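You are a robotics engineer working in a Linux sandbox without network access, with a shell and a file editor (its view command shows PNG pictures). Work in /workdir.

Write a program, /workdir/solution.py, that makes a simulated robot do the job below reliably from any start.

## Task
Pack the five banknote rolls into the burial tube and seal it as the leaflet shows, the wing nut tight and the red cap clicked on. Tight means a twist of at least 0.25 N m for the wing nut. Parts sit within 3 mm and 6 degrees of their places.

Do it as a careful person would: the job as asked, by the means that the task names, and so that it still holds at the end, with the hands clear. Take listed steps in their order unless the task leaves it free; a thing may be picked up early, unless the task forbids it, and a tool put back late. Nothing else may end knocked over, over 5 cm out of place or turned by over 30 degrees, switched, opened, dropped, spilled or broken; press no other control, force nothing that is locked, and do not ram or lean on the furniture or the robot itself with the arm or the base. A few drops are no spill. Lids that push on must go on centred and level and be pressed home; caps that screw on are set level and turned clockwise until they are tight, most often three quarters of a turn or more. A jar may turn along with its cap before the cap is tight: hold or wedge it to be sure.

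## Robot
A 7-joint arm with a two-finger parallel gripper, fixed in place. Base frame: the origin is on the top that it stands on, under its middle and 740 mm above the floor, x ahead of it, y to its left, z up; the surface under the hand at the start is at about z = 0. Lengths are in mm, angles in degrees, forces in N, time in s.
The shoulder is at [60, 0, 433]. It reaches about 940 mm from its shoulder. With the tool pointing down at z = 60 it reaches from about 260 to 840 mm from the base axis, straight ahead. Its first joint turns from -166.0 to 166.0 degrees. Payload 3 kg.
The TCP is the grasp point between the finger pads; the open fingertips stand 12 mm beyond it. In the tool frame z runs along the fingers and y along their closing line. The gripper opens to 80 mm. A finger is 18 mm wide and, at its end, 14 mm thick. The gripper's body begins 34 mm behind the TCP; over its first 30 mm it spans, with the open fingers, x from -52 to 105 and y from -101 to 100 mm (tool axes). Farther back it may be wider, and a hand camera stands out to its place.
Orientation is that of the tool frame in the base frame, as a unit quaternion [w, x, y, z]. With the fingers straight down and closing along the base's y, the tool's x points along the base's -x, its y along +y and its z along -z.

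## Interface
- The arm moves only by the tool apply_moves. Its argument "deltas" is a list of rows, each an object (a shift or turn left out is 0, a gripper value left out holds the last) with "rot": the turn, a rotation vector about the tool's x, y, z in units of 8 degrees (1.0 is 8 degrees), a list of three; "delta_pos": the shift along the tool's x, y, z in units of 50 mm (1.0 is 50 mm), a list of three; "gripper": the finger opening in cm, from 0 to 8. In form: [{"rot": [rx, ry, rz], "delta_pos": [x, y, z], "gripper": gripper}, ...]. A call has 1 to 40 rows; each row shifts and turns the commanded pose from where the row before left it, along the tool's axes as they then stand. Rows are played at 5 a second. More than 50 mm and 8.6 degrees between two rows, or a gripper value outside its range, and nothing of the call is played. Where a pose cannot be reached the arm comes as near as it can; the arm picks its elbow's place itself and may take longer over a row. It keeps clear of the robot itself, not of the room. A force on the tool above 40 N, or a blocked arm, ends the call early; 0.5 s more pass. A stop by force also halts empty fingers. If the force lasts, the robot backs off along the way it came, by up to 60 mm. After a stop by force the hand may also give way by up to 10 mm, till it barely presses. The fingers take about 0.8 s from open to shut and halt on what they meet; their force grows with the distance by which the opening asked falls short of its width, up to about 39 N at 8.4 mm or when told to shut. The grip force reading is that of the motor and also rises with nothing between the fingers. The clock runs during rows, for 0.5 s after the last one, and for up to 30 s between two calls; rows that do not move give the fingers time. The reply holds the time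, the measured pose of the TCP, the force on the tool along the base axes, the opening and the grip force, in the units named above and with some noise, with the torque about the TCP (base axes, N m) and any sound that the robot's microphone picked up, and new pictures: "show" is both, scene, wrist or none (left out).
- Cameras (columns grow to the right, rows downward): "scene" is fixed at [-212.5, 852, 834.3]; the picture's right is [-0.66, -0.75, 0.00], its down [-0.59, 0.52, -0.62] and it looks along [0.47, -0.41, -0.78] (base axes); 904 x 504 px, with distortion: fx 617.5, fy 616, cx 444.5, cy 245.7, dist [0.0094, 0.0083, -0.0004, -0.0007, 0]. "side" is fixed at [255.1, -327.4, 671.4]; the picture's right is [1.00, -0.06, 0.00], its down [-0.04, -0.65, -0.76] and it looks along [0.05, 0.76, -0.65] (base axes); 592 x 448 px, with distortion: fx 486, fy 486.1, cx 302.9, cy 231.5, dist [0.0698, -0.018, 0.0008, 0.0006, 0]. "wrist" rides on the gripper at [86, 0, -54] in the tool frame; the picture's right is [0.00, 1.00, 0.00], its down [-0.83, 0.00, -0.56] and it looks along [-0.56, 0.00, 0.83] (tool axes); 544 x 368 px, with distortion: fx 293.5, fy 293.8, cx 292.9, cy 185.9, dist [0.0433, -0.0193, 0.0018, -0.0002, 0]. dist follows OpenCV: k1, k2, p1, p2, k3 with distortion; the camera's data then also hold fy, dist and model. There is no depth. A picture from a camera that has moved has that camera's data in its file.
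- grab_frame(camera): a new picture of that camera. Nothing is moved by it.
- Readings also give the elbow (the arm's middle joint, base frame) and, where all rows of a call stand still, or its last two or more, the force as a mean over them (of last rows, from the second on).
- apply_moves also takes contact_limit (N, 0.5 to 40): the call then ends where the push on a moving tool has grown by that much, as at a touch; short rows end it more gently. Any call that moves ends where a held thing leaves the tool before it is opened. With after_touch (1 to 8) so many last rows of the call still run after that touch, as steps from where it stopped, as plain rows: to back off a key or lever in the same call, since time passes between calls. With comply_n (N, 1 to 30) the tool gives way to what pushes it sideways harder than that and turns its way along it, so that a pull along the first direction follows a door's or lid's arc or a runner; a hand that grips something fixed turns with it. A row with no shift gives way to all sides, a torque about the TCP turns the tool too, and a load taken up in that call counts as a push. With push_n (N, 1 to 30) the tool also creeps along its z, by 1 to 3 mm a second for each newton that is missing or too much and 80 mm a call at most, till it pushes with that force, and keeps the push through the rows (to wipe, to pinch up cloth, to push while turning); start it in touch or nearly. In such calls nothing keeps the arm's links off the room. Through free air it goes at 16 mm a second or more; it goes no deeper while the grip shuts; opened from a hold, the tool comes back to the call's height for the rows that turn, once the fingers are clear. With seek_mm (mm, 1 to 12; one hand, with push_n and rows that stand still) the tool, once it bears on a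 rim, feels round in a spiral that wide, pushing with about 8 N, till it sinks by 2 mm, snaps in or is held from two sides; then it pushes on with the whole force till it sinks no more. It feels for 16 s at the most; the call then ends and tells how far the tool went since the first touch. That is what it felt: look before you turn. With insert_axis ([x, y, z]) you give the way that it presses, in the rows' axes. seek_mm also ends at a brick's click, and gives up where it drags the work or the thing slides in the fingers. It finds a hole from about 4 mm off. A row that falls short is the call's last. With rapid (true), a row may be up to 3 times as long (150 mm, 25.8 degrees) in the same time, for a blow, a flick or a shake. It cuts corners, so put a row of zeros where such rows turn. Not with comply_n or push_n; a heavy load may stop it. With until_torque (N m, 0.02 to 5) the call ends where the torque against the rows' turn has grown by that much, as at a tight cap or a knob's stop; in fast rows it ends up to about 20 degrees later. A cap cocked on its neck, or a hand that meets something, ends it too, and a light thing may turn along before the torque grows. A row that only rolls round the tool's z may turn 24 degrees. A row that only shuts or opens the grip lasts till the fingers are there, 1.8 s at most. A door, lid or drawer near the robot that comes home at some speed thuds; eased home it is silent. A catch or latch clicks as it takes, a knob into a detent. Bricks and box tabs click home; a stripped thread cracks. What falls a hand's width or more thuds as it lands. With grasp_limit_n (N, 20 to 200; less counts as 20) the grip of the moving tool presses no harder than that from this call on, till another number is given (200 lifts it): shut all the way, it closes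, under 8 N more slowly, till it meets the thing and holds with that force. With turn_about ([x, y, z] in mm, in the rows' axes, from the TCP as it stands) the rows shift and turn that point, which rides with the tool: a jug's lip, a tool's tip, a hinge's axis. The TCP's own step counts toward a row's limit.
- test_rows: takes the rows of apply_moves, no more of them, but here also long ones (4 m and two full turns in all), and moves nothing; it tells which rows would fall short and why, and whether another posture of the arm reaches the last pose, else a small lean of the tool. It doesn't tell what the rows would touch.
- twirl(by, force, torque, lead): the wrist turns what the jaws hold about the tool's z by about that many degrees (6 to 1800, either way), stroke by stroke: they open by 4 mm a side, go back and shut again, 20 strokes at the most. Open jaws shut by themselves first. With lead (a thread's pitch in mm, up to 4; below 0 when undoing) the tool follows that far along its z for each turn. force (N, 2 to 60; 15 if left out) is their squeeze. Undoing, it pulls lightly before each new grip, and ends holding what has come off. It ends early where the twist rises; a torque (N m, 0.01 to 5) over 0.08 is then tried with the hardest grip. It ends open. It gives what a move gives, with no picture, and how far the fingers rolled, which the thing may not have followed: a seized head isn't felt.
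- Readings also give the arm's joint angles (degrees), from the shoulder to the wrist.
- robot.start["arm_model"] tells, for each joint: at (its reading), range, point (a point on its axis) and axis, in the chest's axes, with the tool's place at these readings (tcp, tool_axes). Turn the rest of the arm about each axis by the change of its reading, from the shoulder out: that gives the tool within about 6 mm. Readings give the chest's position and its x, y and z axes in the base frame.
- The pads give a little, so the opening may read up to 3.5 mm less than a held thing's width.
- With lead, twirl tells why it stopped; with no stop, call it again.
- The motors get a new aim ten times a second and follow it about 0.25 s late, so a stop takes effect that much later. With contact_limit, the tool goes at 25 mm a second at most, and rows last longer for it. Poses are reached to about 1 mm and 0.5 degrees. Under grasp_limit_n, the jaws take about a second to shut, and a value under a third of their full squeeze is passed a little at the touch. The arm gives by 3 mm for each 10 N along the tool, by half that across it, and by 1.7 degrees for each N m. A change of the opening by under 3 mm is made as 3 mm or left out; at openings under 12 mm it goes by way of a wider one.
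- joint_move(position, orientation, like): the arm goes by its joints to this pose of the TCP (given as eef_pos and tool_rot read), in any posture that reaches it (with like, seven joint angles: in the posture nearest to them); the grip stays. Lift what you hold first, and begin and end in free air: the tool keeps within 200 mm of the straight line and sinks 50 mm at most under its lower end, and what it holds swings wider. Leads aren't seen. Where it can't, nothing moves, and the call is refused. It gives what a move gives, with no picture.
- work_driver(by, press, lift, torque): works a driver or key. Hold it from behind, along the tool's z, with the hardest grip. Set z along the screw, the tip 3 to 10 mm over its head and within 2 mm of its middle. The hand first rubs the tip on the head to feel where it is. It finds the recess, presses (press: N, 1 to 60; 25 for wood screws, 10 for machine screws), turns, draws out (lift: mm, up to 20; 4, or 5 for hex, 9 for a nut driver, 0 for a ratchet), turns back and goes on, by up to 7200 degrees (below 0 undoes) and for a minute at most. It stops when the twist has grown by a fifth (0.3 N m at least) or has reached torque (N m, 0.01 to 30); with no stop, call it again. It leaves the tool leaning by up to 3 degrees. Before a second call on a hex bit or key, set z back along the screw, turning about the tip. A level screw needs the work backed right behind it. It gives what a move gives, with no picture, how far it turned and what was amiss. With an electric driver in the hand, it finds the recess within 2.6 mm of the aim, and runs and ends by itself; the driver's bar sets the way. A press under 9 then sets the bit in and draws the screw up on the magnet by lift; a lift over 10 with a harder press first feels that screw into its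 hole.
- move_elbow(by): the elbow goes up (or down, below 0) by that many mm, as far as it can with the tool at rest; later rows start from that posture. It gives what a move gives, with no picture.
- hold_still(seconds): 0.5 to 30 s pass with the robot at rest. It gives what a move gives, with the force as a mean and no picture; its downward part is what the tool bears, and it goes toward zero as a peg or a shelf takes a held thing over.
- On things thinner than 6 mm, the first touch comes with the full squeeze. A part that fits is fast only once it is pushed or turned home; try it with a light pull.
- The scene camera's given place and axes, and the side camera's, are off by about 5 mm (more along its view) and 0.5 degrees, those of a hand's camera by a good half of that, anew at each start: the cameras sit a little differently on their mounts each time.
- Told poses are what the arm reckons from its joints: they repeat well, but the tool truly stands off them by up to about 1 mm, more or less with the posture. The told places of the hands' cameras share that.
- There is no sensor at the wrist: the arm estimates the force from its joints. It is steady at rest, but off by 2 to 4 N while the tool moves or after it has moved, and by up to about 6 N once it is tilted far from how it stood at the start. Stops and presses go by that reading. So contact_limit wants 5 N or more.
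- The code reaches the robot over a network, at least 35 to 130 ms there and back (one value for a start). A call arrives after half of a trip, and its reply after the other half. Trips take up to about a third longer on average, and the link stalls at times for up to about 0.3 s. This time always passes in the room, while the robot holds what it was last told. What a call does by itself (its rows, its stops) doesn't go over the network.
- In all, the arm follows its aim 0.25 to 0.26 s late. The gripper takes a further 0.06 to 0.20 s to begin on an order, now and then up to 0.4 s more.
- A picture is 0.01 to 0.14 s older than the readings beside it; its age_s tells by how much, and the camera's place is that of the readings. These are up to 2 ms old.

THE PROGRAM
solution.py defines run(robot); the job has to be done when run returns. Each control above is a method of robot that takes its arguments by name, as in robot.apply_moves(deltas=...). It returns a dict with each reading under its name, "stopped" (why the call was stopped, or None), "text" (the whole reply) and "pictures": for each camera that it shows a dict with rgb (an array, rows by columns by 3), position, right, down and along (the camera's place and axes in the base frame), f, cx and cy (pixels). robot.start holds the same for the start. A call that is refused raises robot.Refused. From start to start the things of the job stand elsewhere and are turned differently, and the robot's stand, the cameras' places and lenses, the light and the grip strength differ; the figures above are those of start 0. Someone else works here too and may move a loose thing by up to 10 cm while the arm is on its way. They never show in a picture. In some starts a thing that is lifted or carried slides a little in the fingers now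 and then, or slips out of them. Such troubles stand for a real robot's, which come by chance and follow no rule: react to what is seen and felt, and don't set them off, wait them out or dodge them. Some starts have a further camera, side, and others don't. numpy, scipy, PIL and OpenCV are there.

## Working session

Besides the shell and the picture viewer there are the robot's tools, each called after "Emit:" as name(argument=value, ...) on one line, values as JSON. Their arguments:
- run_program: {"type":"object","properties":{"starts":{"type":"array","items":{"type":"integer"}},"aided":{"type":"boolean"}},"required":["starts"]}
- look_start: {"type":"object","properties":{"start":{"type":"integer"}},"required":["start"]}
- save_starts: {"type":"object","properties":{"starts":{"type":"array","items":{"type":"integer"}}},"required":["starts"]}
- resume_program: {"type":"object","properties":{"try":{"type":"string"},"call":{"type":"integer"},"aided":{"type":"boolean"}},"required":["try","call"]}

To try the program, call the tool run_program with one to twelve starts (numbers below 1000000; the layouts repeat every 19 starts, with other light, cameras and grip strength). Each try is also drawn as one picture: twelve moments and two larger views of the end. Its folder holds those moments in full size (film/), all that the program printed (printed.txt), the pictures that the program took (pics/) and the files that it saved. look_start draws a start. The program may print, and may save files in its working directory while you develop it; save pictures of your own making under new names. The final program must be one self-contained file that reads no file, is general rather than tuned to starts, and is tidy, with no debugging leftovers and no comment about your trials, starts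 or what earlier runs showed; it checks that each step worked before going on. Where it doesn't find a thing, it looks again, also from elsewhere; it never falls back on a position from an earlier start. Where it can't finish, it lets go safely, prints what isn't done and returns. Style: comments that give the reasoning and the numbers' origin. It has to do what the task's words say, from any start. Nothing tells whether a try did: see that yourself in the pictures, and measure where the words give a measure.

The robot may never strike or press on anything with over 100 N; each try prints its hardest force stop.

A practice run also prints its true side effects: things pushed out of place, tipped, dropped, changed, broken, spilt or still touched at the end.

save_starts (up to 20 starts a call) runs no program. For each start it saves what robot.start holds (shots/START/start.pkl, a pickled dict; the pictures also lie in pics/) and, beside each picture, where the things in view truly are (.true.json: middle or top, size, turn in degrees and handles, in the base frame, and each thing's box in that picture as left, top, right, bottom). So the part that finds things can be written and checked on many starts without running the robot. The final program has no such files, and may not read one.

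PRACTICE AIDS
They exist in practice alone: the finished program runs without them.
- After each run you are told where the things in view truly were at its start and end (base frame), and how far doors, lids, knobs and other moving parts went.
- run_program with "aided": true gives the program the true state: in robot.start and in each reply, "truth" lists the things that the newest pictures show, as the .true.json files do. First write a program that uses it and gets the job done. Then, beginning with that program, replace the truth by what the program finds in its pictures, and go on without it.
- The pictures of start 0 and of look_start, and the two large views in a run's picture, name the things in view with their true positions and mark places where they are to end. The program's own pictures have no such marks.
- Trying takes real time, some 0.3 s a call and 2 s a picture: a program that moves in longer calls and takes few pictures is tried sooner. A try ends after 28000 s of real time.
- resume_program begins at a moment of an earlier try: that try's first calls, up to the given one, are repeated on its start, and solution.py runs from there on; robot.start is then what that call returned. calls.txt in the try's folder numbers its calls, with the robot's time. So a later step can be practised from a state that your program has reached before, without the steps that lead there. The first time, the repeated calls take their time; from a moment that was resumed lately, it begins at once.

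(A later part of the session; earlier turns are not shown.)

```bash
cd /workdir && cat src/f_bench.py src/g_plan.py
```

```text
# ---------------------------------------------------------------------------------------------
# The bench: what is where, and the looks that keep this up to date

# Joint moves keep above this layer, so they clear even things that were moved unseen: with the
# route's margin it is as high as the pipe, the tallest loose thing.
LOW_LAYER = Thing(Shape([box((-1500, 1500), (-1500, 1500), (-300, 102))], 500), np.eye(4))
TRAVEL_HEIGHT = 135.0

# The parts, easiest to find first, so that each masks its edges for the harder ones.
KIT = ["pipe", "lid", "carrier", "ring", "puck"] + ["roll"] * 5 + ["cap", "washer", "nut"]

# The least merit of a find: between that of true finds (0.4 to 0.7, less for the nut and the thin
# ring) and that of the best chance match.
SURE = {"lid": 0.36, "washer": 0.32, "pipe": 0.33, "carrier": 0.3, "ring": 0.27, "nut": 0.27}


def sure(name):
    return SURE.get(name, 0.2)


class Bench:
    def __init__(self, robot):
        self.robot, self.arm = robot, Arm(robot)
        self.mount = np.eye(4)
        self.camera = inv(self.arm.tool) @ View(robot.start["pictures"]["wrist"]).told
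        self.loose, self.built = [], []
        self.held = self.hold = None        # the thing in the hand, posed in the tool frame, and how

    def lay_out(self, board):
        self.board, self.table = Thing(BOARD, board), Thing(TABLE, np.eye(4))
        self.frame, self.fittings, self.walls = (Thing(s, board) for s in (FRAME, FITTINGS, WALLS))
        self.foot = Thing(FOOT, board @ shift(FOOT_PLACE))
        self.leaflet = Thing(LEAFLET, board @ shift(LEAFLET_PLACE))
        self.heading = heading_of(board[:, 0])

    def things(self, *but):
        every = [self.table, self.board, self.frame, self.fittings, self.walls, self.foot, self.leaflet, STAND]
        return [t for t in every + self.built + self.loose if not any(t is b for b in but)]

    def screens(self, *but):
        """What may hide a part from the camera."""
        load = [self.held.moved(self.arm.tool)] if self.held else []
        return self.things(self.table, self.board, self.frame, self.walls, *but) + load

    def level(self, place):
        return BOARD_TOP if (np.abs(put(inv(self.board.T), place)[:2]) < BOARD_HALF).all() else 0.0

    def body(self):
        """Points all over the hand and its load, in the tool frame."""
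        return np.concatenate([hand_points(self.arm.width)[::3]] + ([self.held.skin] if self.held else []))

    def replace(self, old, new):
        self.loose = [t for t in self.loose if t is not old] + [new]
        return new

    # -- Looking

    def travel(self, q):
        self.arm.travel(q, self.things() + [LOW_LAYER], self.body())

    def look(self, **options):
        """A picture from the hand at rest, without the fingers."""
        self.arm.move(rest=1, loaded=True, show="wrist", **options)
        view = View(self.arm.reply["pictures"]["wrist"], self.mount)
        view.clear = view.without([put(self.arm.tool, block.corners) for block in fingers(self.arm.width)], 2)
        return view

    def look_at(self, target, distance, facing=None, period=360, lean=34, care=0.8):
        """A picture from that far off a point, heading near facing and leaning near lean (34 looks
        straight down) as far as the arm can. care is the cost of a degree of heading."""
        things, points, options = self.things() + [LOW_LAYER], self.body(), []
        for heading, slant in itertools.product(range(0, 360, 15), (0, 12, 24, 40)):
            T = stance(heading, lean - slant)
            eye = T @ self.camera
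            T = shift(target - eye[:3, 2] * distance - eye[:3, 3]) @ T
            T = raised(T, max(0, TRAVEL_HEIGHT - put(T, points)[:, 2].min()))
            cost = slant + (0 if facing is None else care * abs(wrap(heading - facing, period)))
            cost += 60 * hidden(target[None] + 10 * Z, put(T, self.camera[:3, 3]), [STAND, TRUNK, self.leaflet])[0]
            options.append((cost + 0.05 * norm(twist(self.arm.tool, T)), T))
        best = (np.inf, None)
        for cost, T in sorted(options, key=lambda o: o[0]):
            if cost < best[0] and gap(put(T, points), things + [TRUNK]) > 25:
                found = best_posture([T], things, self.arm.q)
                if found and cost + found[0] < best[0]:
                    best = cost + found[0], found[1][-1]
        if best[1] is None:
            raise Trouble("no place to look from")
        self.travel(best[1])
        return self.look()

    def sweep(self, x=0.0, facing=0.0):
        """Pictures from above all along the board, each overlapping half of the last."""
        ys = np.linspace(-380, 380, 5) * (-1 if put(inv(self.board.T), self.arm.tool[:3, 3])[1] > 0 else 1)
        views = []
        for y in ys:
            try:
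                views.append(self.look_at(put(self.board.T, [x, y, 0]), 420, self.heading + facing, 180))
            except Trouble as trouble:
                print(f"One place was not looked at: {trouble}.")
        return views

    def survey(self):
        """Find the board, calibrate the hand camera on it, and find the leaflet and the parts."""
        views = [View(picture) for picture in self.robot.start["pictures"].values()]
        for bearing in (0, -50, 50, -100, 100, None):
            board = rough_board(views)
            if board is not None:
                break
            if bearing is None:
                raise Trouble("the green board is nowhere to be seen")
            self.lay_out(shift([5000, 0, 0]))       # nothing is known: only the stand is in the way
            views.append(self.look_at(SHOULDER * [1, 1, 0] + spin(2, bearing) @ X * 380, 520))
        for _ in range(3):
            self.lay_out(board)
            views = self.sweep()
            board = rough_board(views)
            if board is None:
                break
            steps = np.arange(-21, 22, 3)
            board = best_motion(Thing(BOARD, board), slides(board, steps, steps, np.arange(-3, 3.1, 0.75)), views, [])[1].T
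            self.lay_out(board)
            self.find_leaflet(views)
            # Views from three sides tell the camera's own offset from the board's.
            views += [self.look_at(self.foot.middle - 40 * Z, 290, self.heading + side, lean=22) for side in (-90, 0, 90)]
            self.mount, board, miss = calibrate(views, board, [STAND])
            self.lay_out(board)
            if miss < 0.5 and evidence(self.frame, views, [])[0] > 0.3:
                self.find_leaflet(views)
                self.foot = fit(self.foot, views[-3:], [], [0.6, 0.6, 0, 0, 0, 0], (2, 1.5))
                self.stock(views)
                return
        raise Trouble("the board and the foot could not be made out")

    def find_leaflet(self, views):
        motions = slides(self.leaflet.T, range(-12, 40, 4), range(-110, 111, 4), range(-8, 9, 2))
        self.leaflet = fit(best_motion(self.leaflet, motions, views, [])[1], views, [], [5, 5, 0, 0, 0, 2])

    # -- Finding

    def search(self, name, views, near=None, but=()):
        """Candidates (merit, thing) for a part that is not among the known ones, best first."""
        shape, others = SHAPES[name], self.screens(*but)
        region = Region(self.board.T, 340, 560) if near is None else Region(shift(near * [1, 1, 0]), 150, 150)
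        bodies = [t.skin for t in others if t is not self.fittings and t is not STAND]
        if name in ("nut", "washer"):
            bodies += [put(self.board.T, joined(s.creases(20))[0]) for s in FITTINGS.solids + FRAME.solids]
        masks, found = [view.without(bodies, 3) for view in views], []
        solid = [t for t in others if t is not self.fittings or name in ("nut", "washer")]
        for place in clues(shape, views, masks, region, (14, 6) if name == "ring" else (8, 0)):
            if np.abs(put(inv(self.board.T), place)[1]) < 570 and gap(place[None] + 20 * Z, [self.walls]) > 0:
                fits = [self.settled(merit, thing, views, others)
                        for merit, thing in poses_near(shape, place, self.restings(name, place), views, others)
                        if gap(thing.middle[None], solid) > 5 and gap(thing.skin, solid) > -4]
                found += sorted(fits, key=lambda f: -f[0])[:1]
        return sorted(found, key=lambda f: -f[0])

    def restings(self, name, place):
        """The ways (attitude, level) in which a part can rest about here. At the board's edge it
        may be on either side, and washer and nut may be propped on it by 15 to 35 degrees."""
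        local = put(inv(self.board.T), place)[:2]
        beyond, flat = np.abs(local) - BOARD_HALF, ATTITUDES.get(name, UPRIGHT)
        levels = [BOARD_TOP] * bool(beyond.max() < 14) + [0.0] * bool(beyond.max() > -14)
        ways = [(R, level + 3 * (name == "ring")) for level in levels for R in flat]
        if name in ("washer", "nut") and -14 < beyond.max() < 25:
            for outward in self.heading + np.array([90 - 90 * np.sign(local[0]), 90 * np.sign(local[1])])[beyond > -14]:
                ways += [(tipped(tilt, outward) @ R, 0.0) for tilt in (18, 30) for R in flat if R[2, 2] > 0.99]
            if name == "nut":       # on the rim of its hub and the corner of one wing
                ways += [(R, 0.0) for R in turned([tipped(32, 0)], 12)]
        return ways

    def settled(self, merit, thing, views, others):
        """A find that is nearly flat, made to rest on the table, the board or the rails if it fits
        about as well there: that is surer than the pictures' idea of its height and tilt. One that
        is tilted counts for less unless it touches what would hold it so."""
        tilt, up = tilt_of(thing.T), thing.T[:3, 2]
        rest = 90 * round(tilt / 90)
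        if abs(tilt - rest) > (14 if thing.name in ("cap", "roll") else 9):
            props = [[self.table, self.board]] if tilt > 100 else [[self.table], [self.board]]
            afloat = max(abs(gap(thing.skin, prop)) for prop in props)
            return merit * np.clip(1.15 - 0.1 * afloat, 0.7, 1), thing
        flat = thing.moved(about(thing.middle, swing(up, unit(up * [1, 1, 0]) if rest == 90 else Z * np.sign(up[2]))))
        ray = thing.middle - min((view.eye for view in views), key=lambda eye: norm(eye - thing.middle))
        rests = []
        for level in (0, BOARD_TOP) + (RAIL_TOP,) * (thing.name == "ring"):
            rested = flat.moved(shift(ray / ray[2] * (level - flat.skin[:, 2].min())))
            rested = fit(rested, views, others, [2, 2, 0, 0, 0, 4], (3, 2, 1.5))
            off_board = (np.abs(put(inv(self.board.T), rested.middle)[:2]) - BOARD_HALF).max()
            borne = {0: True, BOARD_TOP: off_board < 3, RAIL_TOP: gap(rested.skin, [self.fittings]) < 1}[level]
            if borne and gap(rested.skin, [self.board, self.fittings]) > -2:
                rests.append((merit_of(rested, views, others), rested))
        return max([(0.75 * merit, (merit, thing))] + [(r[0], r) for r in rests], key=lambda r: r[0])[1]

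    def stock(self, views):
        """Take stock of all loose parts anew."""
        self.loose, wanted = [], list(KIT)
        for thing in self.built:
            wanted.remove(thing.name)
        for name in dict.fromkeys(wanted):
            count = wanted.count(name)
            for _ in range(min(count, 3)):
                for merit, thing in self.search(name, views) if count else ():
                    # The small parts are only guesses for now; they get a close look in their turn.
                    least = sure(name) * (0.5 if name in SMALL else 1)
                    if count and merit > least and gap(thing.skin, self.loose) > -4 and gap(thing.middle[None], self.loose) > 5:
                        self.loose.append(Thing(thing.shape, thing.T, name in SMALL or tilt_of(thing.T) > 5))
                        count -= 1

    def review(self, view, *but):
        """Someone may have moved a thing: look nearby for those that this picture should show
        and does not."""
        for thing in [t for t in self.loose if t not in but]:
            others = self.screens(thing)
            if evidence(thing, [view], others)[1] > 0.75 and merit_of(thing, [view], others) < 0.5 * sure(thing.name):
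                merit, found = (self.search(thing.name, [view], thing.middle, [thing]) or [(0, None)])[0]
                if merit > sure(thing.name):
                    self.replace(thing, Thing(found.shape, found.T, doubt=True))


# ---------------------------------------------------------------------------------------------
# Ways to hold the parts, and the choice among them

PAD, FINGERTIP = 4.3, 12.0      # the middle and the end of the 18 x 15.5 mm pads, beyond the TCP


def pad_drop(lean):
    """How far the pads' lowest corner is under their middle."""
    return 7.75 * np.cos(np.radians(lean)) + 9 * abs(np.sin(np.radians(lean)))


def pinch(pad, lean, heading=0):
    """The hand pose that has the pads' middle at a point."""
    return shift(pad) @ stance(heading, lean) @ shift(-Z * PAD)


class Hold:
    """The tool's pose in a part's frame. The part is width wide there; the jaws come and go with
    spare mm more."""

    def __init__(self, T, width, spare=14, cost=0.0):
        self.T, self.width, self.spare, self.cost = T, width, spare, cost


# With the fingers straight down the rod would strike the palm long before the big parts are home.
# Leaning by about 40 degrees lets it pass between the palm and the camera. Lying parts are taken
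# with the hand leaning one way, so that it leans the other way once they stand.
STEEP = (38, 43, 47)
HOLDS = {
    "ring": [Hold(pinch((0, y, pad_drop(a) - 2), a), 6, 16) for a in STEEP + (0, 20, -20) for y in (-55, 55)],
    "puck": [Hold(pinch((2, 0, pad_drop(a) + z), a), 54, cost=4 * z)
             for a in STEEP + (0, 10, 20, 30, -10, -20, -28) for z in (2, 5)],
    "carrier": [Hold(pinch((1, 0, 42), a, heading), 16) for a in STEEP[:2] + (0,) for heading in range(0, 72, 12)],
    "roll": [Hold(pinch((2 * np.sign(a), 0, 57 if abs(a) < 40 else 52), a), 24, 13, 0.2 * abs(a))
             for a in (12, 24, 34, 44, 62, 0, -28, -43, -52)],
    "pipe": [Hold(pinch((0, y, 104), a), 3, 16) for a in STEEP[:2] + (0, -20) for y in (-53.6, 53.6)],
    "lid": [Hold(pinch((1, 0, pad_drop(a) + 18), a), 43, 12) for a in STEEP[:2] + (0, 20, -20)],
    "washer": [Hold(pinch((0, 0, pad_drop(a) + 1.6), a), 30, cost=0.5 * abs(a)) for a in (0, 10, -10, 20, -20, 30)],
    "nut": [Hold(pinch((0, 0, pad_drop(0) + 1.6), 0), 18)],
    "cap": [Hold(pinch((6 * np.sign(a), 0, 15), a), 15, cost=0.3 * abs(a)) for a in (-43, -50, -58, 62, 70)]
    + [Hold(pinch((0, 0, 20), 0), 15)],
}
SYMMETRY = {"carrier": 72, "nut": 180}      # all others are round; they are tried every 10 degrees


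class Goal:
    """A pose for a part. The part goes in straight down through its last depth mm, and is let go
    between fall[0] and fall[1] mm above the pose."""

    def __init__(self, T, depth=0.0, fall=(0.0, 0.0), cost=0.0, peek=False):
        self.T, self.depth, self.fall, self.cost, self.peek = T, depth, fall, cost, peek


class Berth:
    """Where the hand takes or leaves a part that is turned so at its goal: the hand's pose when it
    is clear above it (top), and the posture that the joint move there ends in."""

    def __init__(self, cost, goal, turned_by, top, q):
        self.cost, self.goal, self.turned_by, self.top, self.q = cost, goal, turned_by, top, q


def room(tools, opening, things):
    """The gap that hand poses leave. The body needs 2.5 mm more than the fingers, being farther
    from the camera; table and board are so well known that fingertips may come 3 mm nearer."""
    floors = [t for t in things if t.shape in (TABLE, BOARD)]
    tips = put(tools, finger_points(opening))
    return np.min([gap(put(tools, HAND_BODY), things, far=8) - 2.5, gap(tips, floors, far=2) * 3,
                   gap(tips, [t for t in things if t not in floors], far=6)], axis=0)


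TIGHT = 1.5     # the least room to plan with: the arm is true to about 1 mm


def lowest_lift(tools, opening, things, fall):
    """For each hand pose, the least lift within fall that leaves room, and the room there. Things
    stand on the table, so room only grows with the lift."""
    def lifted(heights):
        return room(tools + heights[:, None, None] * (shift(Z) - np.eye(4)), opening, things)

    low, high = (np.full(len(tools), float(h)) for h in fall)
    enough = np.minimum(TIGHT + 0.5, lifted(high) - 0.1)
    high = np.where(lifted(low) >= enough, low, high)
    while (high - low).max() > 0.4:
        middle = (low + high) / 2
        good = lifted(middle) >= enough
        low, high = np.where(good, low, middle), np.where(good, middle, high)
    return high, lifted(high + 3 * (high > fall[0]))


def aloft(tool, points, things):
    """The hand pose raised till the points are at travel height and well clear of all."""
    tool = raised(tool, max(20, TRAVEL_HEIGHT - put(tool, points)[:, 2].min()))
    for _ in range(14):
        if gap(put(tool, points), things) > 20:
            break
        tool = raised(tool, 12)
    return tool


def best_berth(shape, hold, goals, things, near, taken=None):
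    """The best way to have the hand at one of the goals with this hold, or None. taken is the part
    itself where it is still to be taken."""
    opening = hold.width + (hold.spare if taken else 8)
    turns, options = [turn(Z * a) for a in range(0, 360, SYMMETRY.get(shape.name, 10))], []
    for goal in goals:
        tools = goal.T @ np.array(turns) @ hold.T
        keep = np.flatnonzero((tools[:, 2, 2] < 0.1) & (np.abs(tools[:, 2, 1]) < 0.37))     # jaws about level
        if len(keep):
            keep = keep[room(shift(Z * goal.fall[1]) @ tools[keep], opening, things) >= TIGHT]
        if len(keep):
            lifts, rooms = lowest_lift(tools[keep], opening, things, goal.fall)
            costs = goal.cost + 0.5 * lifts + 8 * np.clip(4.5 - rooms, 0, None) + 60 * np.abs(tools[keep, 2, 1])
            options += [(cost, goal, turns[k], raised(tools[k], lift)) for cost, k, lift in zip(costs, keep, lifts)]
    points = np.concatenate([hand_points(80)[::3], put(inv(hold.T), shape.skin)])
    best = None
    for cost, goal, turned_by, tool in sorted(options, key=lambda o: o[0]):
        if best and cost + 10 > best.cost:
            break
        if not len(postures(tool)):
            continue
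        top = aloft(raised(goal.T @ turned_by @ hold.T, goal.depth), points, things)
        way = np.array(between(tool, top, 15, 10))
        if min(room(way, opening, things).min(), room(tool[None], hold.width, things)[0] + 1) < TIGHT:
            continue
        if taken and room(way[:4], opening, [taken]).min() < 1:
            continue
        # From beside the rod the camera sees its tip, which the part hides from straight above.
        ahead = unit((tool[:3, 3] - put(tool, X)) * [1, 1, 0])
        gate = shift(ahead * (shape.high[0] + 30) * (goal.peek and tool[2, 0] > -0.35)) @ top
        found = best_posture([tool, top, gate], things, near) if gap(put(gate, points), things + [TRUNK]) > 12 else None
        if found and (best is None or cost + found[0] < best.cost):
            best = Berth(cost + found[0], goal, turned_by, top, found[1][-1])
    return best


def contacts(part):
    """Pairs of opposite points where the jaws can take a part however it lies, each with a cost."""
    if part.name == "nut":      # across the hub, or on the wing tips
        return [(put(part.T, [P, P * [-1, -1, 1]]), 50) for P in np.array([(0, 9, 7), (24.5, 0, 16)])]
    if abs(part.T[2, 2]) > 0.9 or part.name not in ("roll", "cap"):
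        return []
    radius, length = part.shape.high[::2]
    across = np.outer([1, -1], radius * unit(np.cross(Z, part.T[:3, 2])))
    stations = (length / 2, 9, length - 9) if part.name == "roll" else (length / 2,)
    return ([(put(part.T, Z * z) + across, 50 + 0.3 * abs(z - length / 2)) for z in stations]
            + [(put(part.T, [0 * Z, length * Z]) + Z * radius / 4, 80)])


def free_holds(part, things):
    """Holds for a part as it happens to lie: about level jaws, leaning either way, and as low as
    there is room. Best are those where both points of contact lie well inside the pads."""
    holds = []
    for (P, cost), side, lean in itertools.product(contacts(part), (90, -90), (-26, -13, 0, 15, 30, 40, 48)):
        span = P[0] - P[1]
        ahead, width = np.cross(Z, unit(span)), norm(span[:2])
        tools = np.array([pinch(P.mean(0) + ahead * way, lean, heading_of(span) + side) for way in (0, -3, 3)])
        lifts, clear = lowest_lift(tools, width + 13, things, (0, 12))
        tools[:, 2, 3] += lifts
        inside = ([9, 7.75] - np.abs(put(inv(tools), P)[..., ::2] - [0, PAD])).min((1, 2)) - 99 * (clear < TIGHT)
        if inside.max() > -0.5 and abs(unit(span)[2]) < 0.4:    # steeper, it would slide on the pads
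            holds.append(Hold(inv(part.T) @ tools[inside.argmax()], width, 13, cost - 4 * inside.max()))
    return holds


class Choice:
    """The ways to take one of some like parts, each worked out when it is first needed. Holds that
    have led to trouble (shunned) are used only if the others are much worse."""

    def __init__(self, parts, things, near, shunned=()):
        self.others = {part: [t for t in things if t is not part] for part in parts}
        self.ways = sorted(((hold.cost + 60 * shunned.count(hold), hold, part) for part in parts
                            for hold in HOLDS[part.name] + free_holds(part, self.others[part])), key=lambda way: way[0])
        self.near, self.takes = near, {}

    def take(self, part, hold):
        if (part, hold) not in self.takes:
            self.takes[part, hold] = best_berth(part.shape, hold, [Goal(part.T)], self.others[part], self.near, part)
        return self.takes[part, hold]

    def transfer(self, goals):
        """The best part to take, its hold, and the berths for taking it and for leaving it at one
        of the goals; or None."""
        best, leaves = (np.inf,), {}
        for cost, hold, part in self.ways:
            leave = leaves.get(hold, False)
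            if leave is None or cost + (leave.cost if leave else 5) + 8 > best[0]:
                continue
            take = self.take(part, hold)
            if take and not leave:
                leave = leaves[hold] = best_berth(part.shape, hold, goals, self.others[part], take.q)
            if take and leave and cost + take.cost + leave.cost < best[0]:
                best = cost + take.cost + leave.cost, part, hold, take, leave
        return best[1:] or None
```

```bash
cd /workdir && cat src/h_hand.py
```

```text
# ---------------------------------------------------------------------------------------------
# Taking parts and putting them down

# The squeeze in N: gentle for paper and for the thin cap, the gripper's full force for the rest.
FULL_SQUEEZE = 200
SQUEEZE = {"roll": 26, "cap": 26}
TOUCH = 7       # N; the force reading is off by up to 4 N while the arm moves


def unspun(found, before):
    """A round part's turn about its own axis cannot be seen, so it stays as it was taken to be."""
    if found.name in SYMMETRY:
        return found
    return Thing(found.shape, pose(swing(before.T[:3, 2], found.T[:3, 2])[:3, :3] @ before.T[:3, :3], found.T[:3, 3]))


class Hands(Bench):
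    def relocated(self, thing, views):
        """The thing as fresh pictures show it, close to where it was thought to be."""
        others, small = self.screens(thing), thing.name in SMALL
        flat = abs(wrap(tilt_of(thing.T), 90)) < 0.5
        slack = np.array([2, 2, 0, 0, 0, 5] if flat else [2, 2, 1, 2, 2, 4])
        found = thing
        for size in (1, 0.4) if small else ():
            found = best_motion(found, shakes(found.middle, size * slack), views, others, "fine")[1]
        found = fit(found, views, others, 1.5 * slack, (2, 1.5) if small else (5, 3.5, 2.5, 1.5))
        merit, sights = merit_of(found, views[-1:], others), evidence(found, views[-1:], others)[1]
        self.trace("relocated", thing=thing, found=found, views=views, merit=merit, sights=sights)
        if sights > 0.25 and merit < 0.7 * sure(thing.name):
            raise Trouble(f"the {thing.name} is not where it was")
        return self.replace(thing, unspun(found, thing))

    def take(self, thing, hold, berth):
        """Go over the thing, look again from two heights, grip it and lift it."""
        arm, opening, self.hold = self.arm, hold.width + hold.spare, hold
        self.travel(berth.q)
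        views = [self.look(opening=80)]
        self.review(views[0], thing)
        thing = self.relocated(thing, views)
        above = raised(thing.T @ berth.turned_by @ hold.T, 60)
        if arm.aim[2, 3] > above[2, 3] + 30:
            wide = room(np.array(between(above, arm.aim, 20, 10)), 80, self.things()).min() > 3
            arm.glide(above, opening=80 if wide else opening)
            views.append(self.look())
            self.review(views[-1], thing)
            thing = self.relocated(thing, views)
        tool = thing.T @ berth.turned_by @ hold.T
        if room(tool[None], opening, self.things(thing))[0] < 0.8:
            tool = raised(tool, lowest_lift(tool[None], opening, self.things(thing), (0, 1.5))[0][0])
        if room(np.array(between(arm.aim, tool, 10, 10)), opening, self.things(thing)).min() < 0.3:
            raise Trouble(f"there is no room to take the {thing.name}")
        arm.glide(raised(tool, min(30, arm.aim[2, 3] - tool[2, 3])), opening=opening, speed=60)
        stopped = arm.move(tool, speed=25, contact_limit=TOUCH + 1)
        if stopped and norm(arm.tool[:3, 3] - tool[:3, 3]) > 2:
            raise Trouble(f"the fingers met something on the way to the {thing.name}")
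        arm.clicked = False
        arm.grip(0, grasp_limit_n=SQUEEZE.get(thing.name, FULL_SQUEEZE))
        self.trace("gripped", goal=tool)
        if not self.grips():
            arm.grip(opening)
            raise Trouble(f"the {thing.name} is not between the fingers")
        self.loose.remove(thing)
        self.held = Thing(thing.shape, inv(tool) @ thing.T @ berth.turned_by)
        arm.glide((raised(arm.aim, 12), 40), raised(arm.aim, berth.top[2, 3] - arm.aim[2, 3]), speed=120, loaded=True)

    def grips(self):
        """The pads give and have grooves, so the opening may read up to 3.5 mm too little."""
        return max(1, self.hold.width - 5) < self.arm.width < self.hold.width + 3

    def study_load(self, view):
        """Measure how the part sits in the fingers."""
        tool = self.arm.tool
        thing = self.held.moved(tool)
        if hidden(thing.skin, view.eye, self.things(), 1).mean() > 0.15:
            return      # the rod can get between the camera and the load
        found, merit = pose_in_hand(thing, view, tool, put(tool, Z * PAD))
        self.trace("in hand", thing=thing, found=unspun(found, thing), views=[view], merit=merit)
        if not self.grips() or merit < 0.13:
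            raise Trouble(f"the {thing.name} is not seen in the hand")
        self.held = unspun(found, thing).moved(inv(tool))

    def stack_error(self, view):
        """Where this picture shows the foot and what is built on it, as a motion from where they
        are thought to be. It takes up the arm's own error in this posture."""
        group = [self.foot, self.frame] + self.built
        motion = correction(group, [view], self.screens(*group), [2, 2, 0.5, 0.1, 0.1, 0.3], (4, 3, 2, 1.5))
        self.trace("stack", thing=self.foot, found=self.foot.moved(motion), views=[view], group=[t.moved(motion) for t in group])
        return motion

    def turn_carrier(self, motion, goal):
        """Note that the carrier has moved, with its rolls and the goal in one of its cups."""
        self.built[2:], goal.T = [t.moved(motion) for t in self.built[2:]], motion @ goal.T

    def watch_carrier(self, view, goal):
        """The carrier has play on the rod and turns freely; a picture tells how it stands now."""
        error, others = self.stack_error(view), self.screens(*self.built[2:])
        carrier = self.built[2].moved(error)
        found = best_motion(carrier, slides(carrier.T, [0], [0], range(-20, 21)), [view], others)[1]
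        likeness, sights = evidence(found, [view], others)
        if sights < 0.25 or likeness < 0.5 * sure("carrier"):
            return      # with the camera's side of the hand down, it is out of view from high up
        motion = found.T @ inv(carrier.T)
        group = [t.moved(motion @ error) for t in self.built[2:]]
        motion = correction(group, [view], others, [0.5, 0.5, 0, 0, 0, 2], (3, 2, 1.5)) @ motion
        self.trace("cups", thing=carrier, found=carrier.moved(motion), views=[view], group=[t.moved(motion @ error) for t in self.built[2:]], like=likeness, sights=sights)
        self.turn_carrier(inv(error) @ motion @ error, goal)

    def aim_load(self, berth):
        """Look at the load and at its goal; returns the hand pose that would seat it."""
        view, goal = self.look(), berth.goal
        self.study_load(view)
        if goal.depth and self.held.name == "roll":
            self.watch_carrier(view, goal)
        return (self.stack_error(view) if goal.depth else np.eye(4)) @ goal.T @ berth.turned_by @ inv(self.held.T)

    def bring(self, berth):
        """Carry the part to just above where it first meets something; returns the seating pose."""
        self.travel(berth.q)
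        seat, depth = self.aim_load(berth), berth.goal.depth or berth.goal.fall[1]
        way = [raised(seat, max(berth.top[2, 3] - seat[2, 3], depth + 12)), raised(seat, depth + 8)]
        if room(np.array(between(*way, 10, 10)), self.arm.width, self.things()).min() < -1:
            raise Trouble(f"there is no room for the hand with the {self.held.name}")
        self.arm.glide(*way, speed=120)
        if berth.goal.depth:
            seat = self.aim_load(berth)
            self.arm.glide(raised(seat, depth + 4), speed=30)
        return seat

    def lower(self, berth, seat):
        """Lower the part till it is home, or as far as the hand has room. Where it catches on a
        rim, feel round for the way in."""
        arm, name, goal = self.arm, self.held.name, berth.goal
        (lift,), (clear,) = lowest_lift(seat[None], self.hold.width + 8, self.things(), goal.fall)
        if clear < -1 and goal.depth:
            raise Trouble(f"there is no room for the hand with the {name}")
        for feel in (True, True, False):
            # Slowly where it enters and where it lands, as a stop comes 0.25 s late.
            inside = max(lift, arm.tool[2, 3] - seat[2, 3] - 10)
            way = [(inside, 12), (max(lift, min(inside, 4)), 25), (lift or -2.5, 8)]
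            stopped = arm.move(*((raised(seat, h), pace) for h, pace in way), contact_limit=TOUCH, loaded=True)
            self.trace("lowered", goal=seat, lift=lift)
            if not self.grips():
                raise Trouble(f"the {name} left the fingers on its way in")
            if not stopped or arm.tool[2, 3] < seat[2, 3] + max(lift + 2.5, 4 if goal.peek else 6):
                return
            if not (feel and goal.depth):
                raise Trouble(f"the {name} does not go down to its place")
            arm.move(rest=2, loaded=True, push_n=8, seek_mm=3, insert_axis=(-arm.tool[2, :3]).tolist())
            self.trace("felt", goal=seat, text=arm.reply["stopped"])
            arm.aim = arm.tool
            seat = shift((arm.tool[:3, 3] - seat[:3, 3]) * [1, 1, 0]) @ seat

    def press(self, force, way):
        """Press straight down, slowly as the stop comes 0.25 s late. The arm gives by a third of a
        millimetre for each newton."""
        self.arm.move(raised(self.arm.aim, -way - force / 3 - 2), speed=6, contact_limit=force, loaded=True)
        self.trace("pressed", text=self.arm.reply["stopped"])

    def let_go(self, height):
        """Open just enough, and leave straight up."""
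        arm = self.arm
        arm.grip(self.hold.width + 8)
        self.held = None
        arm.aim = arm.tool if arm.astray() else arm.aim
        arm.glide((raised(arm.aim, 16), 40), raised(arm.aim, max(20, height - arm.aim[2, 3])))

    def back_off(self):
        """After trouble: up and clear. A load that is gone has fallen about where it was."""
        arm = self.arm
        arm.move(rest=2, loaded=True)
        if self.held and not self.grips():
            lost, self.held = self.held.moved(arm.tool), None
            self.loose.append(lost.moved(shift(Z * (self.level(lost.middle) - lost.skin[:, 2].min()))))
        top = aloft(arm.tool, self.body(), self.things())
        arm.move((raised(arm.tool, 16), 40), top, speed=100)

    def trace(self, *what, **data):
        pass
```

```bash
cd /workdir && cat src/i_job.py; cat w/dev.py; cat w/build.py; cat w/ed.py
```

```text
# ---------------------------------------------------------------------------------------------
# The job

# The hand cannot follow these parts all the way down beside the rod; they slide the rest (mm).
FALL = {"ring": 25, "puck": 65, "carrier": 20, "roll": 11}

TIGHT_TWIST = 0.5       # N m: twice the 0.25 asked for, as one reading is only good to 0.15
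WINGS_CLEAR = 62        # the opening that lets the jaws swing round the wings


class Job(Hands):
    def goals(self, name):
        if name == "roll":
            # The cups on the robot's side are hardest to reach, so they are filled while the
            # cups beside them are still empty.
            cups = sorted((self.built[2].T @ shift(cup + Z * CUP_FLOOR) for cup in CUPS), key=lambda T: norm(T[:3, 3] - SHOULDER))
            free = [T for T in cups if gap(put(T, [30 * Z]), self.built[3:]) > 10]
            return [Goal(free[0], CUP_RIM - CUP_FLOOR, (0, FALL[name]))]
        return [Goal(self.foot.T @ shift(Z * SEATS[name]) @ turn(Z * yaw), ROD_TIP - SEATS[name], (0, FALL.get(name, 3)), peek=True)
                for yaw in (range(0, 180, 15) if name == "nut" else [0])]

    # -- Finding the next part

    def examine(self, name, place, *old):
        """Close looks for a part near a place: from above, then at a slant, which tells its height
        and which end is which. What is found takes the old one's place among the loose things."""
        views, facing = [], None
        for lean in (25, 2, 2):
            views.append(self.look_at(place, 215 if SHAPES[name].radius < 40 else 300, facing, 180, lean))
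            merit, thing = (self.search(name, views, place, old) or [(0, None)])[0]
            self.trace("examined", thing=(old or [thing])[0], found=thing, views=views, merit=merit)
            if merit < (0.5 if len(views) == 1 else 1) * sure(name):
                break
            place, lying, clear = thing.middle, abs(thing.T[2, 2]) < 0.7, 1
            if name == "cap" or name == "roll" and lying:
                thing, clear = right_way_up(thing, views, self.screens(*old))
                self.trace("ends", thing=thing, found=thing, views=views, clear=clear)
            needed = 3 if name in ("washer", "nut") and tilt_of(thing.T) > 1 else 2
            if len(views) >= needed and (clear > 0.05 or len(views) == 3 and name == "roll"):
                self.loose = [t for t in self.loose if t not in old] + [thing]
                return True
            # The cap's hole shows from its ends, a roll's print from its sides.
            facing = heading_of(thing.T[:, 2]) + 90 * (name != "cap") if lying else heading_of(-self.arm.tool[:, 0]) + 90
        self.loose = [t for t in self.loose if t not in old]
        return False

    def find(self, name):
        """The parts of this name that are surely seen. If there are none, those in doubt get a
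        close look; then the whole table is searched again, each time from elsewhere."""
        def known(doubt):
            return [t for t in self.loose if t.name == name and t.doubt == doubt]

        for thing in () if known(False) else known(True):
            self.examine(name, thing.middle, thing)
        for x, facing in ((0, 90), (-170, 0), (150, 0)):
            if known(False):
                break
            for _, guess in self.search(name, self.sweep(x, facing))[:3]:
                if self.examine(name, guess.middle):
                    break
        return known(False)

    # -- Getting it into the hand

    def free_places(self, shape, *but):
        """Open places on the board, the most open and the best to reach first."""
        grid = put(self.board.T, level_grid(np.arange(-110, 111, 20.0), np.arange(-310, 311, 20.0), BOARD_TOP)).reshape(-1, 3)
        things = self.things(self.table, self.board, *but)
        low, high = (gap(grid[:, None] + Z * z, things, far=far) for z, far in ((8, 70), (110, 160)))
        merit = low + 0.5 * high - 0.15 * np.abs(norm(grid - SHOULDER * [1, 1, 0], axis=1) - 400)
        places = []
        for k in np.argsort(-merit):
            if low[k] > shape.high[0] + 10 and all(norm(grid[k] - p) > 70 for p in places):
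                places.append(grid[k])
        return places[:5]

    def rests(self, shape, *but):
        """Goals at open places: first standing, then also lying for the parts that can."""
        lying = turned([tipped(LYING[shape.name])], 60) if shape.name in LYING else []
        for attitudes in (turned(UPRIGHT, 30 if shape.name in SYMMETRY else 360, SYMMETRY.get(shape.name, 360)), lying):
            for place, R in itertools.product(self.free_places(shape, *but), attitudes):
                yield Goal(pose(R, place - R @ shape.middle * [1, 1, 0] - Z * (shape.skin @ R[2]).min()), fall=(0, 8))

    def stopover(self, shape, plan_for, goals, *but):
        """What plan_for makes of the first rest from which the part can be taken to its goal;
        failing that, of the first rest that it can reach at all."""
        fallback = None
        for rest in self.rests(shape, *but):
            plan = plan_for([rest])
            if plan and Choice([Thing(shape, rest.T)], self.things(*but), self.arm.q).transfer(goals):
                return plan
            fallback = fallback or plan
        return fallback

    def fetch(self, name):
        """Take a part in a hold that gets it to its place; returns the berth there. If there is no
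        such hold, the part is first set down at an open place."""
        for _ in range(3):
            parts, goals = self.find(name), self.goals(name)
            choice = Choice(parts, self.things(), self.arm.q, self.shunned)
            plan = choice.transfer(goals)
            if plan:
                self.trace("plan " + name, hold=plan[1], take=plan[2].cost, leave=plan[3].cost)
                self.take(*plan[:3])
                return plan[3]
            plan = self.stopover(SHAPES[name], choice.transfer, goals, *parts[:len(parts) == 1])
            if not plan:
                break
            self.trace("restage", place=plan[3].goal.T[:3, 3], hold=plan[1], take=plan[2].cost, leave=plan[3].cost)
            self.take(*plan[:3])
            self.loose.append(self.deliver(plan[3]))
        raise Trouble(f"the hand finds no way to put the {name} in its place")

    def way_to(self, goals):
        """A berth at one of the goals for the load as it sits in the hand now, or None."""
        return best_berth(self.held.shape, Hold(inv(self.held.T), self.hold.width), goals, self.things(), self.arm.q)

    def set_aside(self):
        """Put the load down at an open place."""
        berth = self.stopover(self.held.shape, self.way_to, self.goals(self.held.name))
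        if not berth:
            raise Trouble(f"there is no place to put the {self.held.name} down")
        thing = self.deliver(berth)
        self.loose.append(Thing(thing.shape, thing.T, doubt=True))

    # -- Putting it in its place

    def square_carrier(self, goal):
        """A roll that goes in off centre turns the carrier; it serves as a crank to turn it back.
        Its play in the cup takes up one degree."""
        self.watch_carrier(self.look(), goal)
        off = wrap(heading_of(self.built[2].T[:, 0]) - self.heading, 72)
        if abs(off) > 1.5:
            rod, cup = self.foot.T[:3, 3], goal.T[:3, 3]
            way = put(about(rod, turn(-Z * (off + np.sign(off)))), cup) - cup
            self.arm.move(shift(way) @ self.arm.aim, speed=8, contact_limit=TOUCH, loaded=True)
            self.trace("cranked", off=off)
            self.watch_carrier(self.look(), goal)

    def deliver(self, berth):
        """Bring the held part to a berth and leave it there; returns it as it should stand."""
        shape, goal = self.held.shape, berth.goal
        try:
            self.lower(berth, self.bring(berth))
            if goal.depth and shape.name == "roll":
                self.square_carrier(goal)
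            if goal.depth and shape.name == "lid":
                self.press(24, 3)
        except Trouble:     # what slips out right over its place may still land in it
            if self.grips() or norm((self.held.moved(self.arm.tool).T - goal.T)[:2, 3]) > 10:
                raise
        self.let_go(berth.top[2, 3])
        return Thing(shape, goal.T @ berth.turned_by)

    def sight(self, thing, view):
        """A part that should be at its place on the stack: as it fits best there, and as it fits
        best hanging higher up, each with its merit."""
        error, others = self.stack_error(view), self.screens()
        seated = fit(thing.moved(error), [view], others, [1, 1, 0.5, 0.5, 0.5, 3], (3, 2, 1.5))
        hung = best_motion(seated, np.array([shift(Z * h) for h in np.arange(4, 70, 1.5)]), [view], others)[1]
        hung = fit(best_motion(hung, shakes(hung.middle, [1, 1, 2, 4, 4, 3]), [view], others)[1], [view], others, [2, 2, 3, 4, 4, 4], (3, 2, 1.5))
        self.trace("placed", thing=thing, found=seated, views=[view], merit=merit_of(seated, [view], others), sights=evidence(seated, [view], others)[1],
                   free=merit_of(hung, [view], others), dz=hung.middle[2] - seated.middle[2], tilt=tilt_of(hung.T))
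        return [(merit_of(t, [view], others), unspun(t.moved(inv(error)), thing)) for t in (seated, hung)]

    def confirm(self, thing, share=0.8):
        """See that the part is at its place, if need be from a second side, and count it as built.
        If it isn't, it counts as loose again."""
        for facing in (None, 90, 135):
            view = (self.look(opening=80) if facing is None else
                    self.look_at(thing.middle, 220, heading_of(-self.arm.tool[:, 0]) + facing, 180, 10))
            (merit, seated), (other, hung) = self.sight(thing, view)
            if other > 1.15 * merit and hung.middle[2] - thing.middle[2] < 3.5 and tilt_of(hung.T) < 6:
                merit, seated = other, hung
            if merit > share * sure(thing.name) and other < 1.15 * merit:
                self.built.append(seated)
                return True
        self.loose.append(hung if other > 1.2 * sure(thing.name) else Thing(thing.shape, thing.T, doubt=True))
        return False

    def add(self, name, attempt):
        """One attempt to put a part in its place. One that is still held is first tried as it is."""
        berth = self.way_to(self.goals(name)) if self.held and attempt % 3 else None
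        if self.held and not berth:
            self.set_aside()
        if berth or self.find(name):
            return self.confirm(self.deliver(berth or self.fetch(name)))
        print(f"The {name} is not on the table; it may have got to its place after all.")
        return self.confirm(Thing(SHAPES[name], self.goals(name)[0].T), 0.6)

    # -- Screwing the nut down and pressing the cap on

    def hover(self, tip, rolls, leans):
        """Go 50 mm over the pose that has the fingertips at a point, turned so that the hand can
        then roll through these angles, and leaning as little as the arm allows; returns that pose."""
        for lean in leans:
            ways = []
            for heading in range(0, 360, 10):
                start = shift(tip) @ stance(heading, lean) @ shift(-Z * FINGERTIP)
                path = [start @ turn(Z * angle) for angle in rolls] + [raised(start, 50)]
                found = best_posture(path, self.things(), self.arm.q)
                ways += [(found[0], found[1][-1], start)] if found else []
            if ways:
                _, q, start = min(ways, key=lambda way: way[0])
                self.travel(q)
                return start
        raise Trouble("the hand cannot get over the rod")

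    def watch_nut(self):
        """Measure the nut's turn and height on the rod; returns it as the arm has to aim at it."""
        view, nut = self.look(opening=80), self.built.pop()
        error, others = self.stack_error(view), self.screens()
        down = Thing(nut.shape, error @ self.foot.T @ shift(Z * NUT_DOWN))
        steps = np.array([shift(Z * height) for height in range(9)])
        merit, found = max((best_motion(Thing(nut.shape, down.T @ turn(Z * yaw)), steps, [view], others, "fine")
                            for yaw in range(0, 180, 4)), key=lambda f: f[0])
        found = fit(found, [view], others, [0.4, 0.4, 1, 0, 0, 3], (2, 1.5))
        self.trace("nut", thing=down, found=found, views=[view], merit=merit_of(found, [view], others))
        seen = merit_of(found, [view], others) > 0.7 * sure("nut")
        self.built.append(found.moved(inv(error)) if seen else nut)
        if not seen:
            raise Trouble("the nut is not seen on the rod")
        return found

    def pull_tight(self):
        """Turn on in small steps while the nut resists; returns whether it is tight. The twist
        grows by about 0.02 N m a degree, and is judged by the mean of four readings."""
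        twists = []
        while len(twists) < 4 or len(twists) < 18 and 0.2 < np.mean(twists[-4:]) < TIGHT_TWIST:
            self.arm.move(self.arm.aim @ turn(Z * 3), rest=2, loaded=True)
            twists.append(self.arm.reply["torque"][2])
        self.trace("pulled", twists=str(twists))
        return np.mean(twists[-4:]) >= TIGHT_TWIST

    def stroke(self, start):
        """Grip the hub and roll clockwise to half a turn past start; returns whether it is tight."""
        arm = self.arm
        arm.grip(0, grasp_limit_n=FULL_SQUEEZE)
        if arm.width < self.hold.width - 5:
            raise Trouble("the nut is not between the fingers")
        for _ in range(8):
            done = 90 + twist(start @ turn(Z * 90), arm.aim)[2]
            marks = [start @ turn(Z * angle) for angle in (90, 180) if angle > done + 2]
            if not marks or not arm.move(*marks, until_torque=0.35, loaded=True):
                break
            if self.pull_tight():
                return True
        return False

    def tighten(self, attempt):
        """Screw the nut down by half turns; after each the jaws are square to the wings again.
        The wrist needs 60 degrees more for the last pull."""
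        arm, self.hold = self.arm, HOLDS["nut"][0]
        start = self.hover(put(self.built[-1].T @ self.hold.T, Z * FINGERTIP), (240, 120, 0), [0])
        tool = self.watch_nut().T @ self.hold.T
        square = heading_of((inv(start) @ tool)[:, 0]) % 180
        start = pose(start[:3, :3], tool[:3, 3])
        arm.glide(*(raised(start, 50) @ turn(Z * square * share) for share in (0.5, 1)), opening=WINGS_CLEAR)
        if arm.move((raised(arm.aim, -25), 100), raised(arm.aim, -50), speed=25, contact_limit=TOUCH + 1):
            raise Trouble("the fingers met something on the way to the nut")
        tight = False
        try:
            # The hand follows the nut down, but stays clear of the washer.
            lowest = put(self.foot.T, Z * NUT_DOWN)[2] + self.hold.T[2, 3]
            for _ in range(18):     # 7.5 mm of thread take 12 half turns
                tight = self.stroke(start)
                if tight:
                    break
                arm.grip(WINGS_CLEAR)
                arm.glide(start @ turn(Z * 90), start, sweep=8 if arm.astray() else 20)
                start = raised(start, -min(THREAD_PITCH / 2, max(0, start[2, 3] - lowest)))
                arm.glide(start, loaded=True)
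        finally:
            arm.grip(WINGS_CLEAR)
        arm.glide((raised(arm.aim, 25), 60), raised(arm.aim, 50))
        self.watch_nut()
        return tight and self.built[-1].T[2, 3] - self.foot.T[2, 3] < NUT_DOWN + 2.5

    def click_cap(self, attempt):
        """Press the cap home with the shut fingertips; such fits take up to about 25 N. It is on
        once it has clicked, or if the hardest press still leaves it at the height of its place."""
        arm, home = self.arm, Thing(SHAPES["cap"], self.goals("cap")[0].T)
        tool = self.hover(put(home.T, Z * home.shape.high[2]), [0], (0, 4, 8, 12))
        tool = self.stack_error(self.look(opening=80)) @ tool
        arm.grip(0, grasp_limit_n=SQUEEZE["cap"])
        arm.glide(raised(tool, 18), speed=60)
        arm.move(raised(tool, -3), speed=12, contact_limit=TOUCH)
        self.trace("touched", goal=tool)
        self.press(min(30 + 4 * attempt, 38), max(0, arm.tool[2, 3] - tool[2, 3]))
        height = arm.tool[2, 3] - tool[2, 3]
        self.trace("cap", goal=tool, clicked=arm.clicked)
        arm.glide(raised(tool, 50), speed=60)
        self.built.pop()
        return self.confirm(home) and (arm.clicked or attempt >= 2 and height < 0.8)

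    # -- The whole

    def persist(self, name, work):
        """Try a step till it has worked. After trouble, what was known of the part is in doubt."""
        self.shunned = []
        for attempt in range(7):
            try:
                if work(attempt):
                    return
                print(f"The {name} is not yet as it should be.")
            except Trouble as trouble:
                print(f"Trouble with the {name}: {trouble}.")
                self.shunned.append(self.hold)
                self.back_off()
                for thing in self.loose:
                    thing.doubt |= thing.name == name
        raise Trouble(f"seven attempts with the {name} failed")

    def steps(self):
        """The leaflet's steps: what each does, the part it is about, and one attempt at it."""
        for name in ["ring", "puck", "carrier"] + ["roll"] * 5 + ["pipe", "lid", "washer", "nut", "cap"]:
            yield f"put the {name} on", name, partial(self.add, name)
            if name == "nut":
                yield "tighten the nut", name, self.tighten
        yield "click the cap home", "cap", self.click_cap

    def withdraw(self):
        """Let go of any load, on something that bears it, and take the hand clear."""
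        if self.held:
            try:
                self.set_aside()
            except Trouble:
                self.arm.move(raised(self.arm.tool, -self.arm.tool[2, 3]), speed=25, contact_limit=TOUCH)
                self.let_go(TRAVEL_HEIGHT)
        self.arm.move(raised(self.arm.tool, 60), speed=100)


def run(robot):
    job = Job(robot)
    steps = list(job.steps())
    try:
        job.survey()
        while steps:
            job.persist(*steps[0][1:])
            steps.pop(0)
        print("The tube is packed and sealed.")
    except Trouble as trouble:
        print(f"Stopped: {trouble}. Not done: {', '.join(step[0] for step in steps)}.")
    job.withdraw()
import pickle, os, time
np.set_printoptions(precision=1, suppress=True, linewidth=200)
def LOG(*a):
    with open('log.txt','a') as f: f.write(' '.join(map(str,a))+'\n')
_print=print
def print(*a): LOG(*a); _print(*a)
class Count:
    def __init__(s, r, n=0): s.r=r; s.n=n; s.start=r.start; s.Refused=r.Refused; s.truth=r.start.get('truth') or []
    def __getattr__(s, k):
        f=getattr(s.r,k)
        def g(**a):
            s.n+=1; o=f(**a)
            t=[l for l in o['text'].split('\n') if any(w in l.lower() for w in('sound','heard','thud','click','crack'))]
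            if t: print(f'   #{s.n} SOUND',t)
            if o.get('stopped'): LOG(f'   #{s.n} STOP {k}:',o['stopped'][:170])
            if o.get('truth'): s.truth=o['truth']
            return o
        return g
def _draw(view,things,others,zoom,label,size=300):
    im=(255*(view.rgb[:,:,::-1]/255.)**.75).astype(np.uint8)
    u=view.pixels(zoom.skin).clip(0,view.size); m=(u.min(0)+u.max(0))/2; s=size/2/((u.max(0)-u.min(0)).max()/2+12); o=size/2-s*m
    im=cv2.warpAffine(im,np.array([[s,0,o[0]],[0,s,o[1]]]),(size,size),flags=cv2.INTER_CUBIC)
    for t in things:
        for p in view.pixels(view.outline(t,[x for x in things if x is not t]+others)[0])*s+o: cv2.circle(im,(int(p[0]*16),int(p[1]*16)),10,(0,255,255) if t.shape.tint in('red','orange') else (0,0,255),-1,cv2.LINE_AA,4)
    cv2.putText(im,label,(3,14),0,.45,(255,255,0),1); return im
def LEAN(h): return round(float(np.degrees(np.arctan2(h.T[2,0],-h.T[2,2]))))
def _trace(self,what,thing=None,found=None,views=None,group=None,goal=None,hold=None,**d):
    if hold: d['lean']=LEAN(hold); d['w']=float(hold.width)
    a=self.arm; n=self.robot.n; s=f"#{n} {a.reply['clock']:.0f}s {what}"
    if found is not None:
        s+=f" {found.name} d{found.middle-thing.middle} r{thing.T[:3,:3]@twist(thing.T,found.T)}"
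        TT=[t for t in self.robot.truth if t['name'].split()[-1]==found.name]
        if TT: t=min(TT,key=lambda t:norm(t['centre']-found.middle)); s+=f" E{found.middle-t['centre']} t{tilt_of(found.T):.0f}/{t['tilt']}"
        cv2.imwrite(f'v{n:03d}_{what.replace(" ","")}.png',_draw(views[-1],group or [found],[],found,f'{n} {what} {found.name}'))
        v=views[-1]; pickle.dump(dict(rgb=v.rgb.astype(np.uint8),T=v.T,told=v.told,focal=v.focal,centre=v.centre,dist=v.dist,clear=v.clear,tool=a.tool,width=a.width,name=found.name,thing=thing.T,found=found.T),open(f'p{n:03d}_{what.replace(" ","")}.pkl','wb'))
    else:
        s+=f" p{a.tool[:3,3]} w{a.width} g{a.reply['grasp_force']} F{a.force}"
        if goal is not None: s+=f" off{a.tool[:3,3]-goal[:3,3]}"
    LOG(s,' '.join(f'{k}={round(v,2) if isinstance(v,float) else v}' for k,v in d.items() if v is not None and k!='stopped'))
Hands.trace=_trace
_persist=Job.persist
def _p(self,name,work): _persist(self,name,work); save(self,name)
Job.persist=_p
_run=run
def run(robot): _run(Count(robot))
def save(b,tag):
    st=dict(n=b.robot.n,mount=b.mount,camera=b.camera,board=b.board.T,foot=b.foot.T,leaflet=b.leaflet.T,loose=[(t.name,t.T,t.doubt) for t in b.loose],built=[(t.name,t.T,False) for t in b.built],held=b.held and (b.held.name,b.held.T),aim=b.arm.aim)
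    pickle.dump(st,open(f'state{b.robot.n:03d}.pkl','wb')); LOG(f'== {tag} at call {b.robot.n}')
def restore(cls,robot,st):
    b=cls.__new__(cls); b.robot=Count(robot,st['n']); b.arm=Arm(b.robot); A=np.array
    b.mount,b.camera=A(st['mount']),A(st['camera']); b.lay_out(A(st['board'])); b.foot=Thing(FOOT,A(st['foot'])); b.leaflet=Thing(LEAFLET,A(st['leaflet']))
    b.hold=None; b.loose,b.built=([Thing(SHAPES[x[0]],A(x[1]),*x[2:]) for x in st[k]] for k in('loose','built')); b.held=st['held'] and Thing(SHAPES[st['held'][0]],A(st['held'][1])); b.arm.aim=A(st['aim'])
    return b
import glob,sys
s=''.join(open(f).read() for f in sorted(glob.glob('/workdir/src/[a-y]_*.py')))
for f in sys.argv[1:]: s+='\n\n'+open(f).read()
compile(s,'solution.py','exec'); open('/workdir/solution.py','w').write(s); print(s.count('\n'),'lines')
def sub(f,a,b):
    f=[x for x in __import__('glob').glob('/workdir/src/*.py') if x.split('/')[-1].startswith(f)][0]
    s=open(f).read(); assert s.count(a)==1,(f,a,s.count(a)); open(f,'w').write(s.replace(a,b))
def cut(f,a,z,b):
    "replace from a up to (not including) z"
    f=[x for x in __import__('glob').glob('/workdir/src/*.py') if x.split('/')[-1].startswith(f)][0]
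    s=open(f).read(); assert s.count(a)==1,(f,a,s.count(a)); i=s.index(a); k=s.index(z,i+len(a)) if z else len(s); open(f,'w').write(s[:i]+b+s[k:])
```

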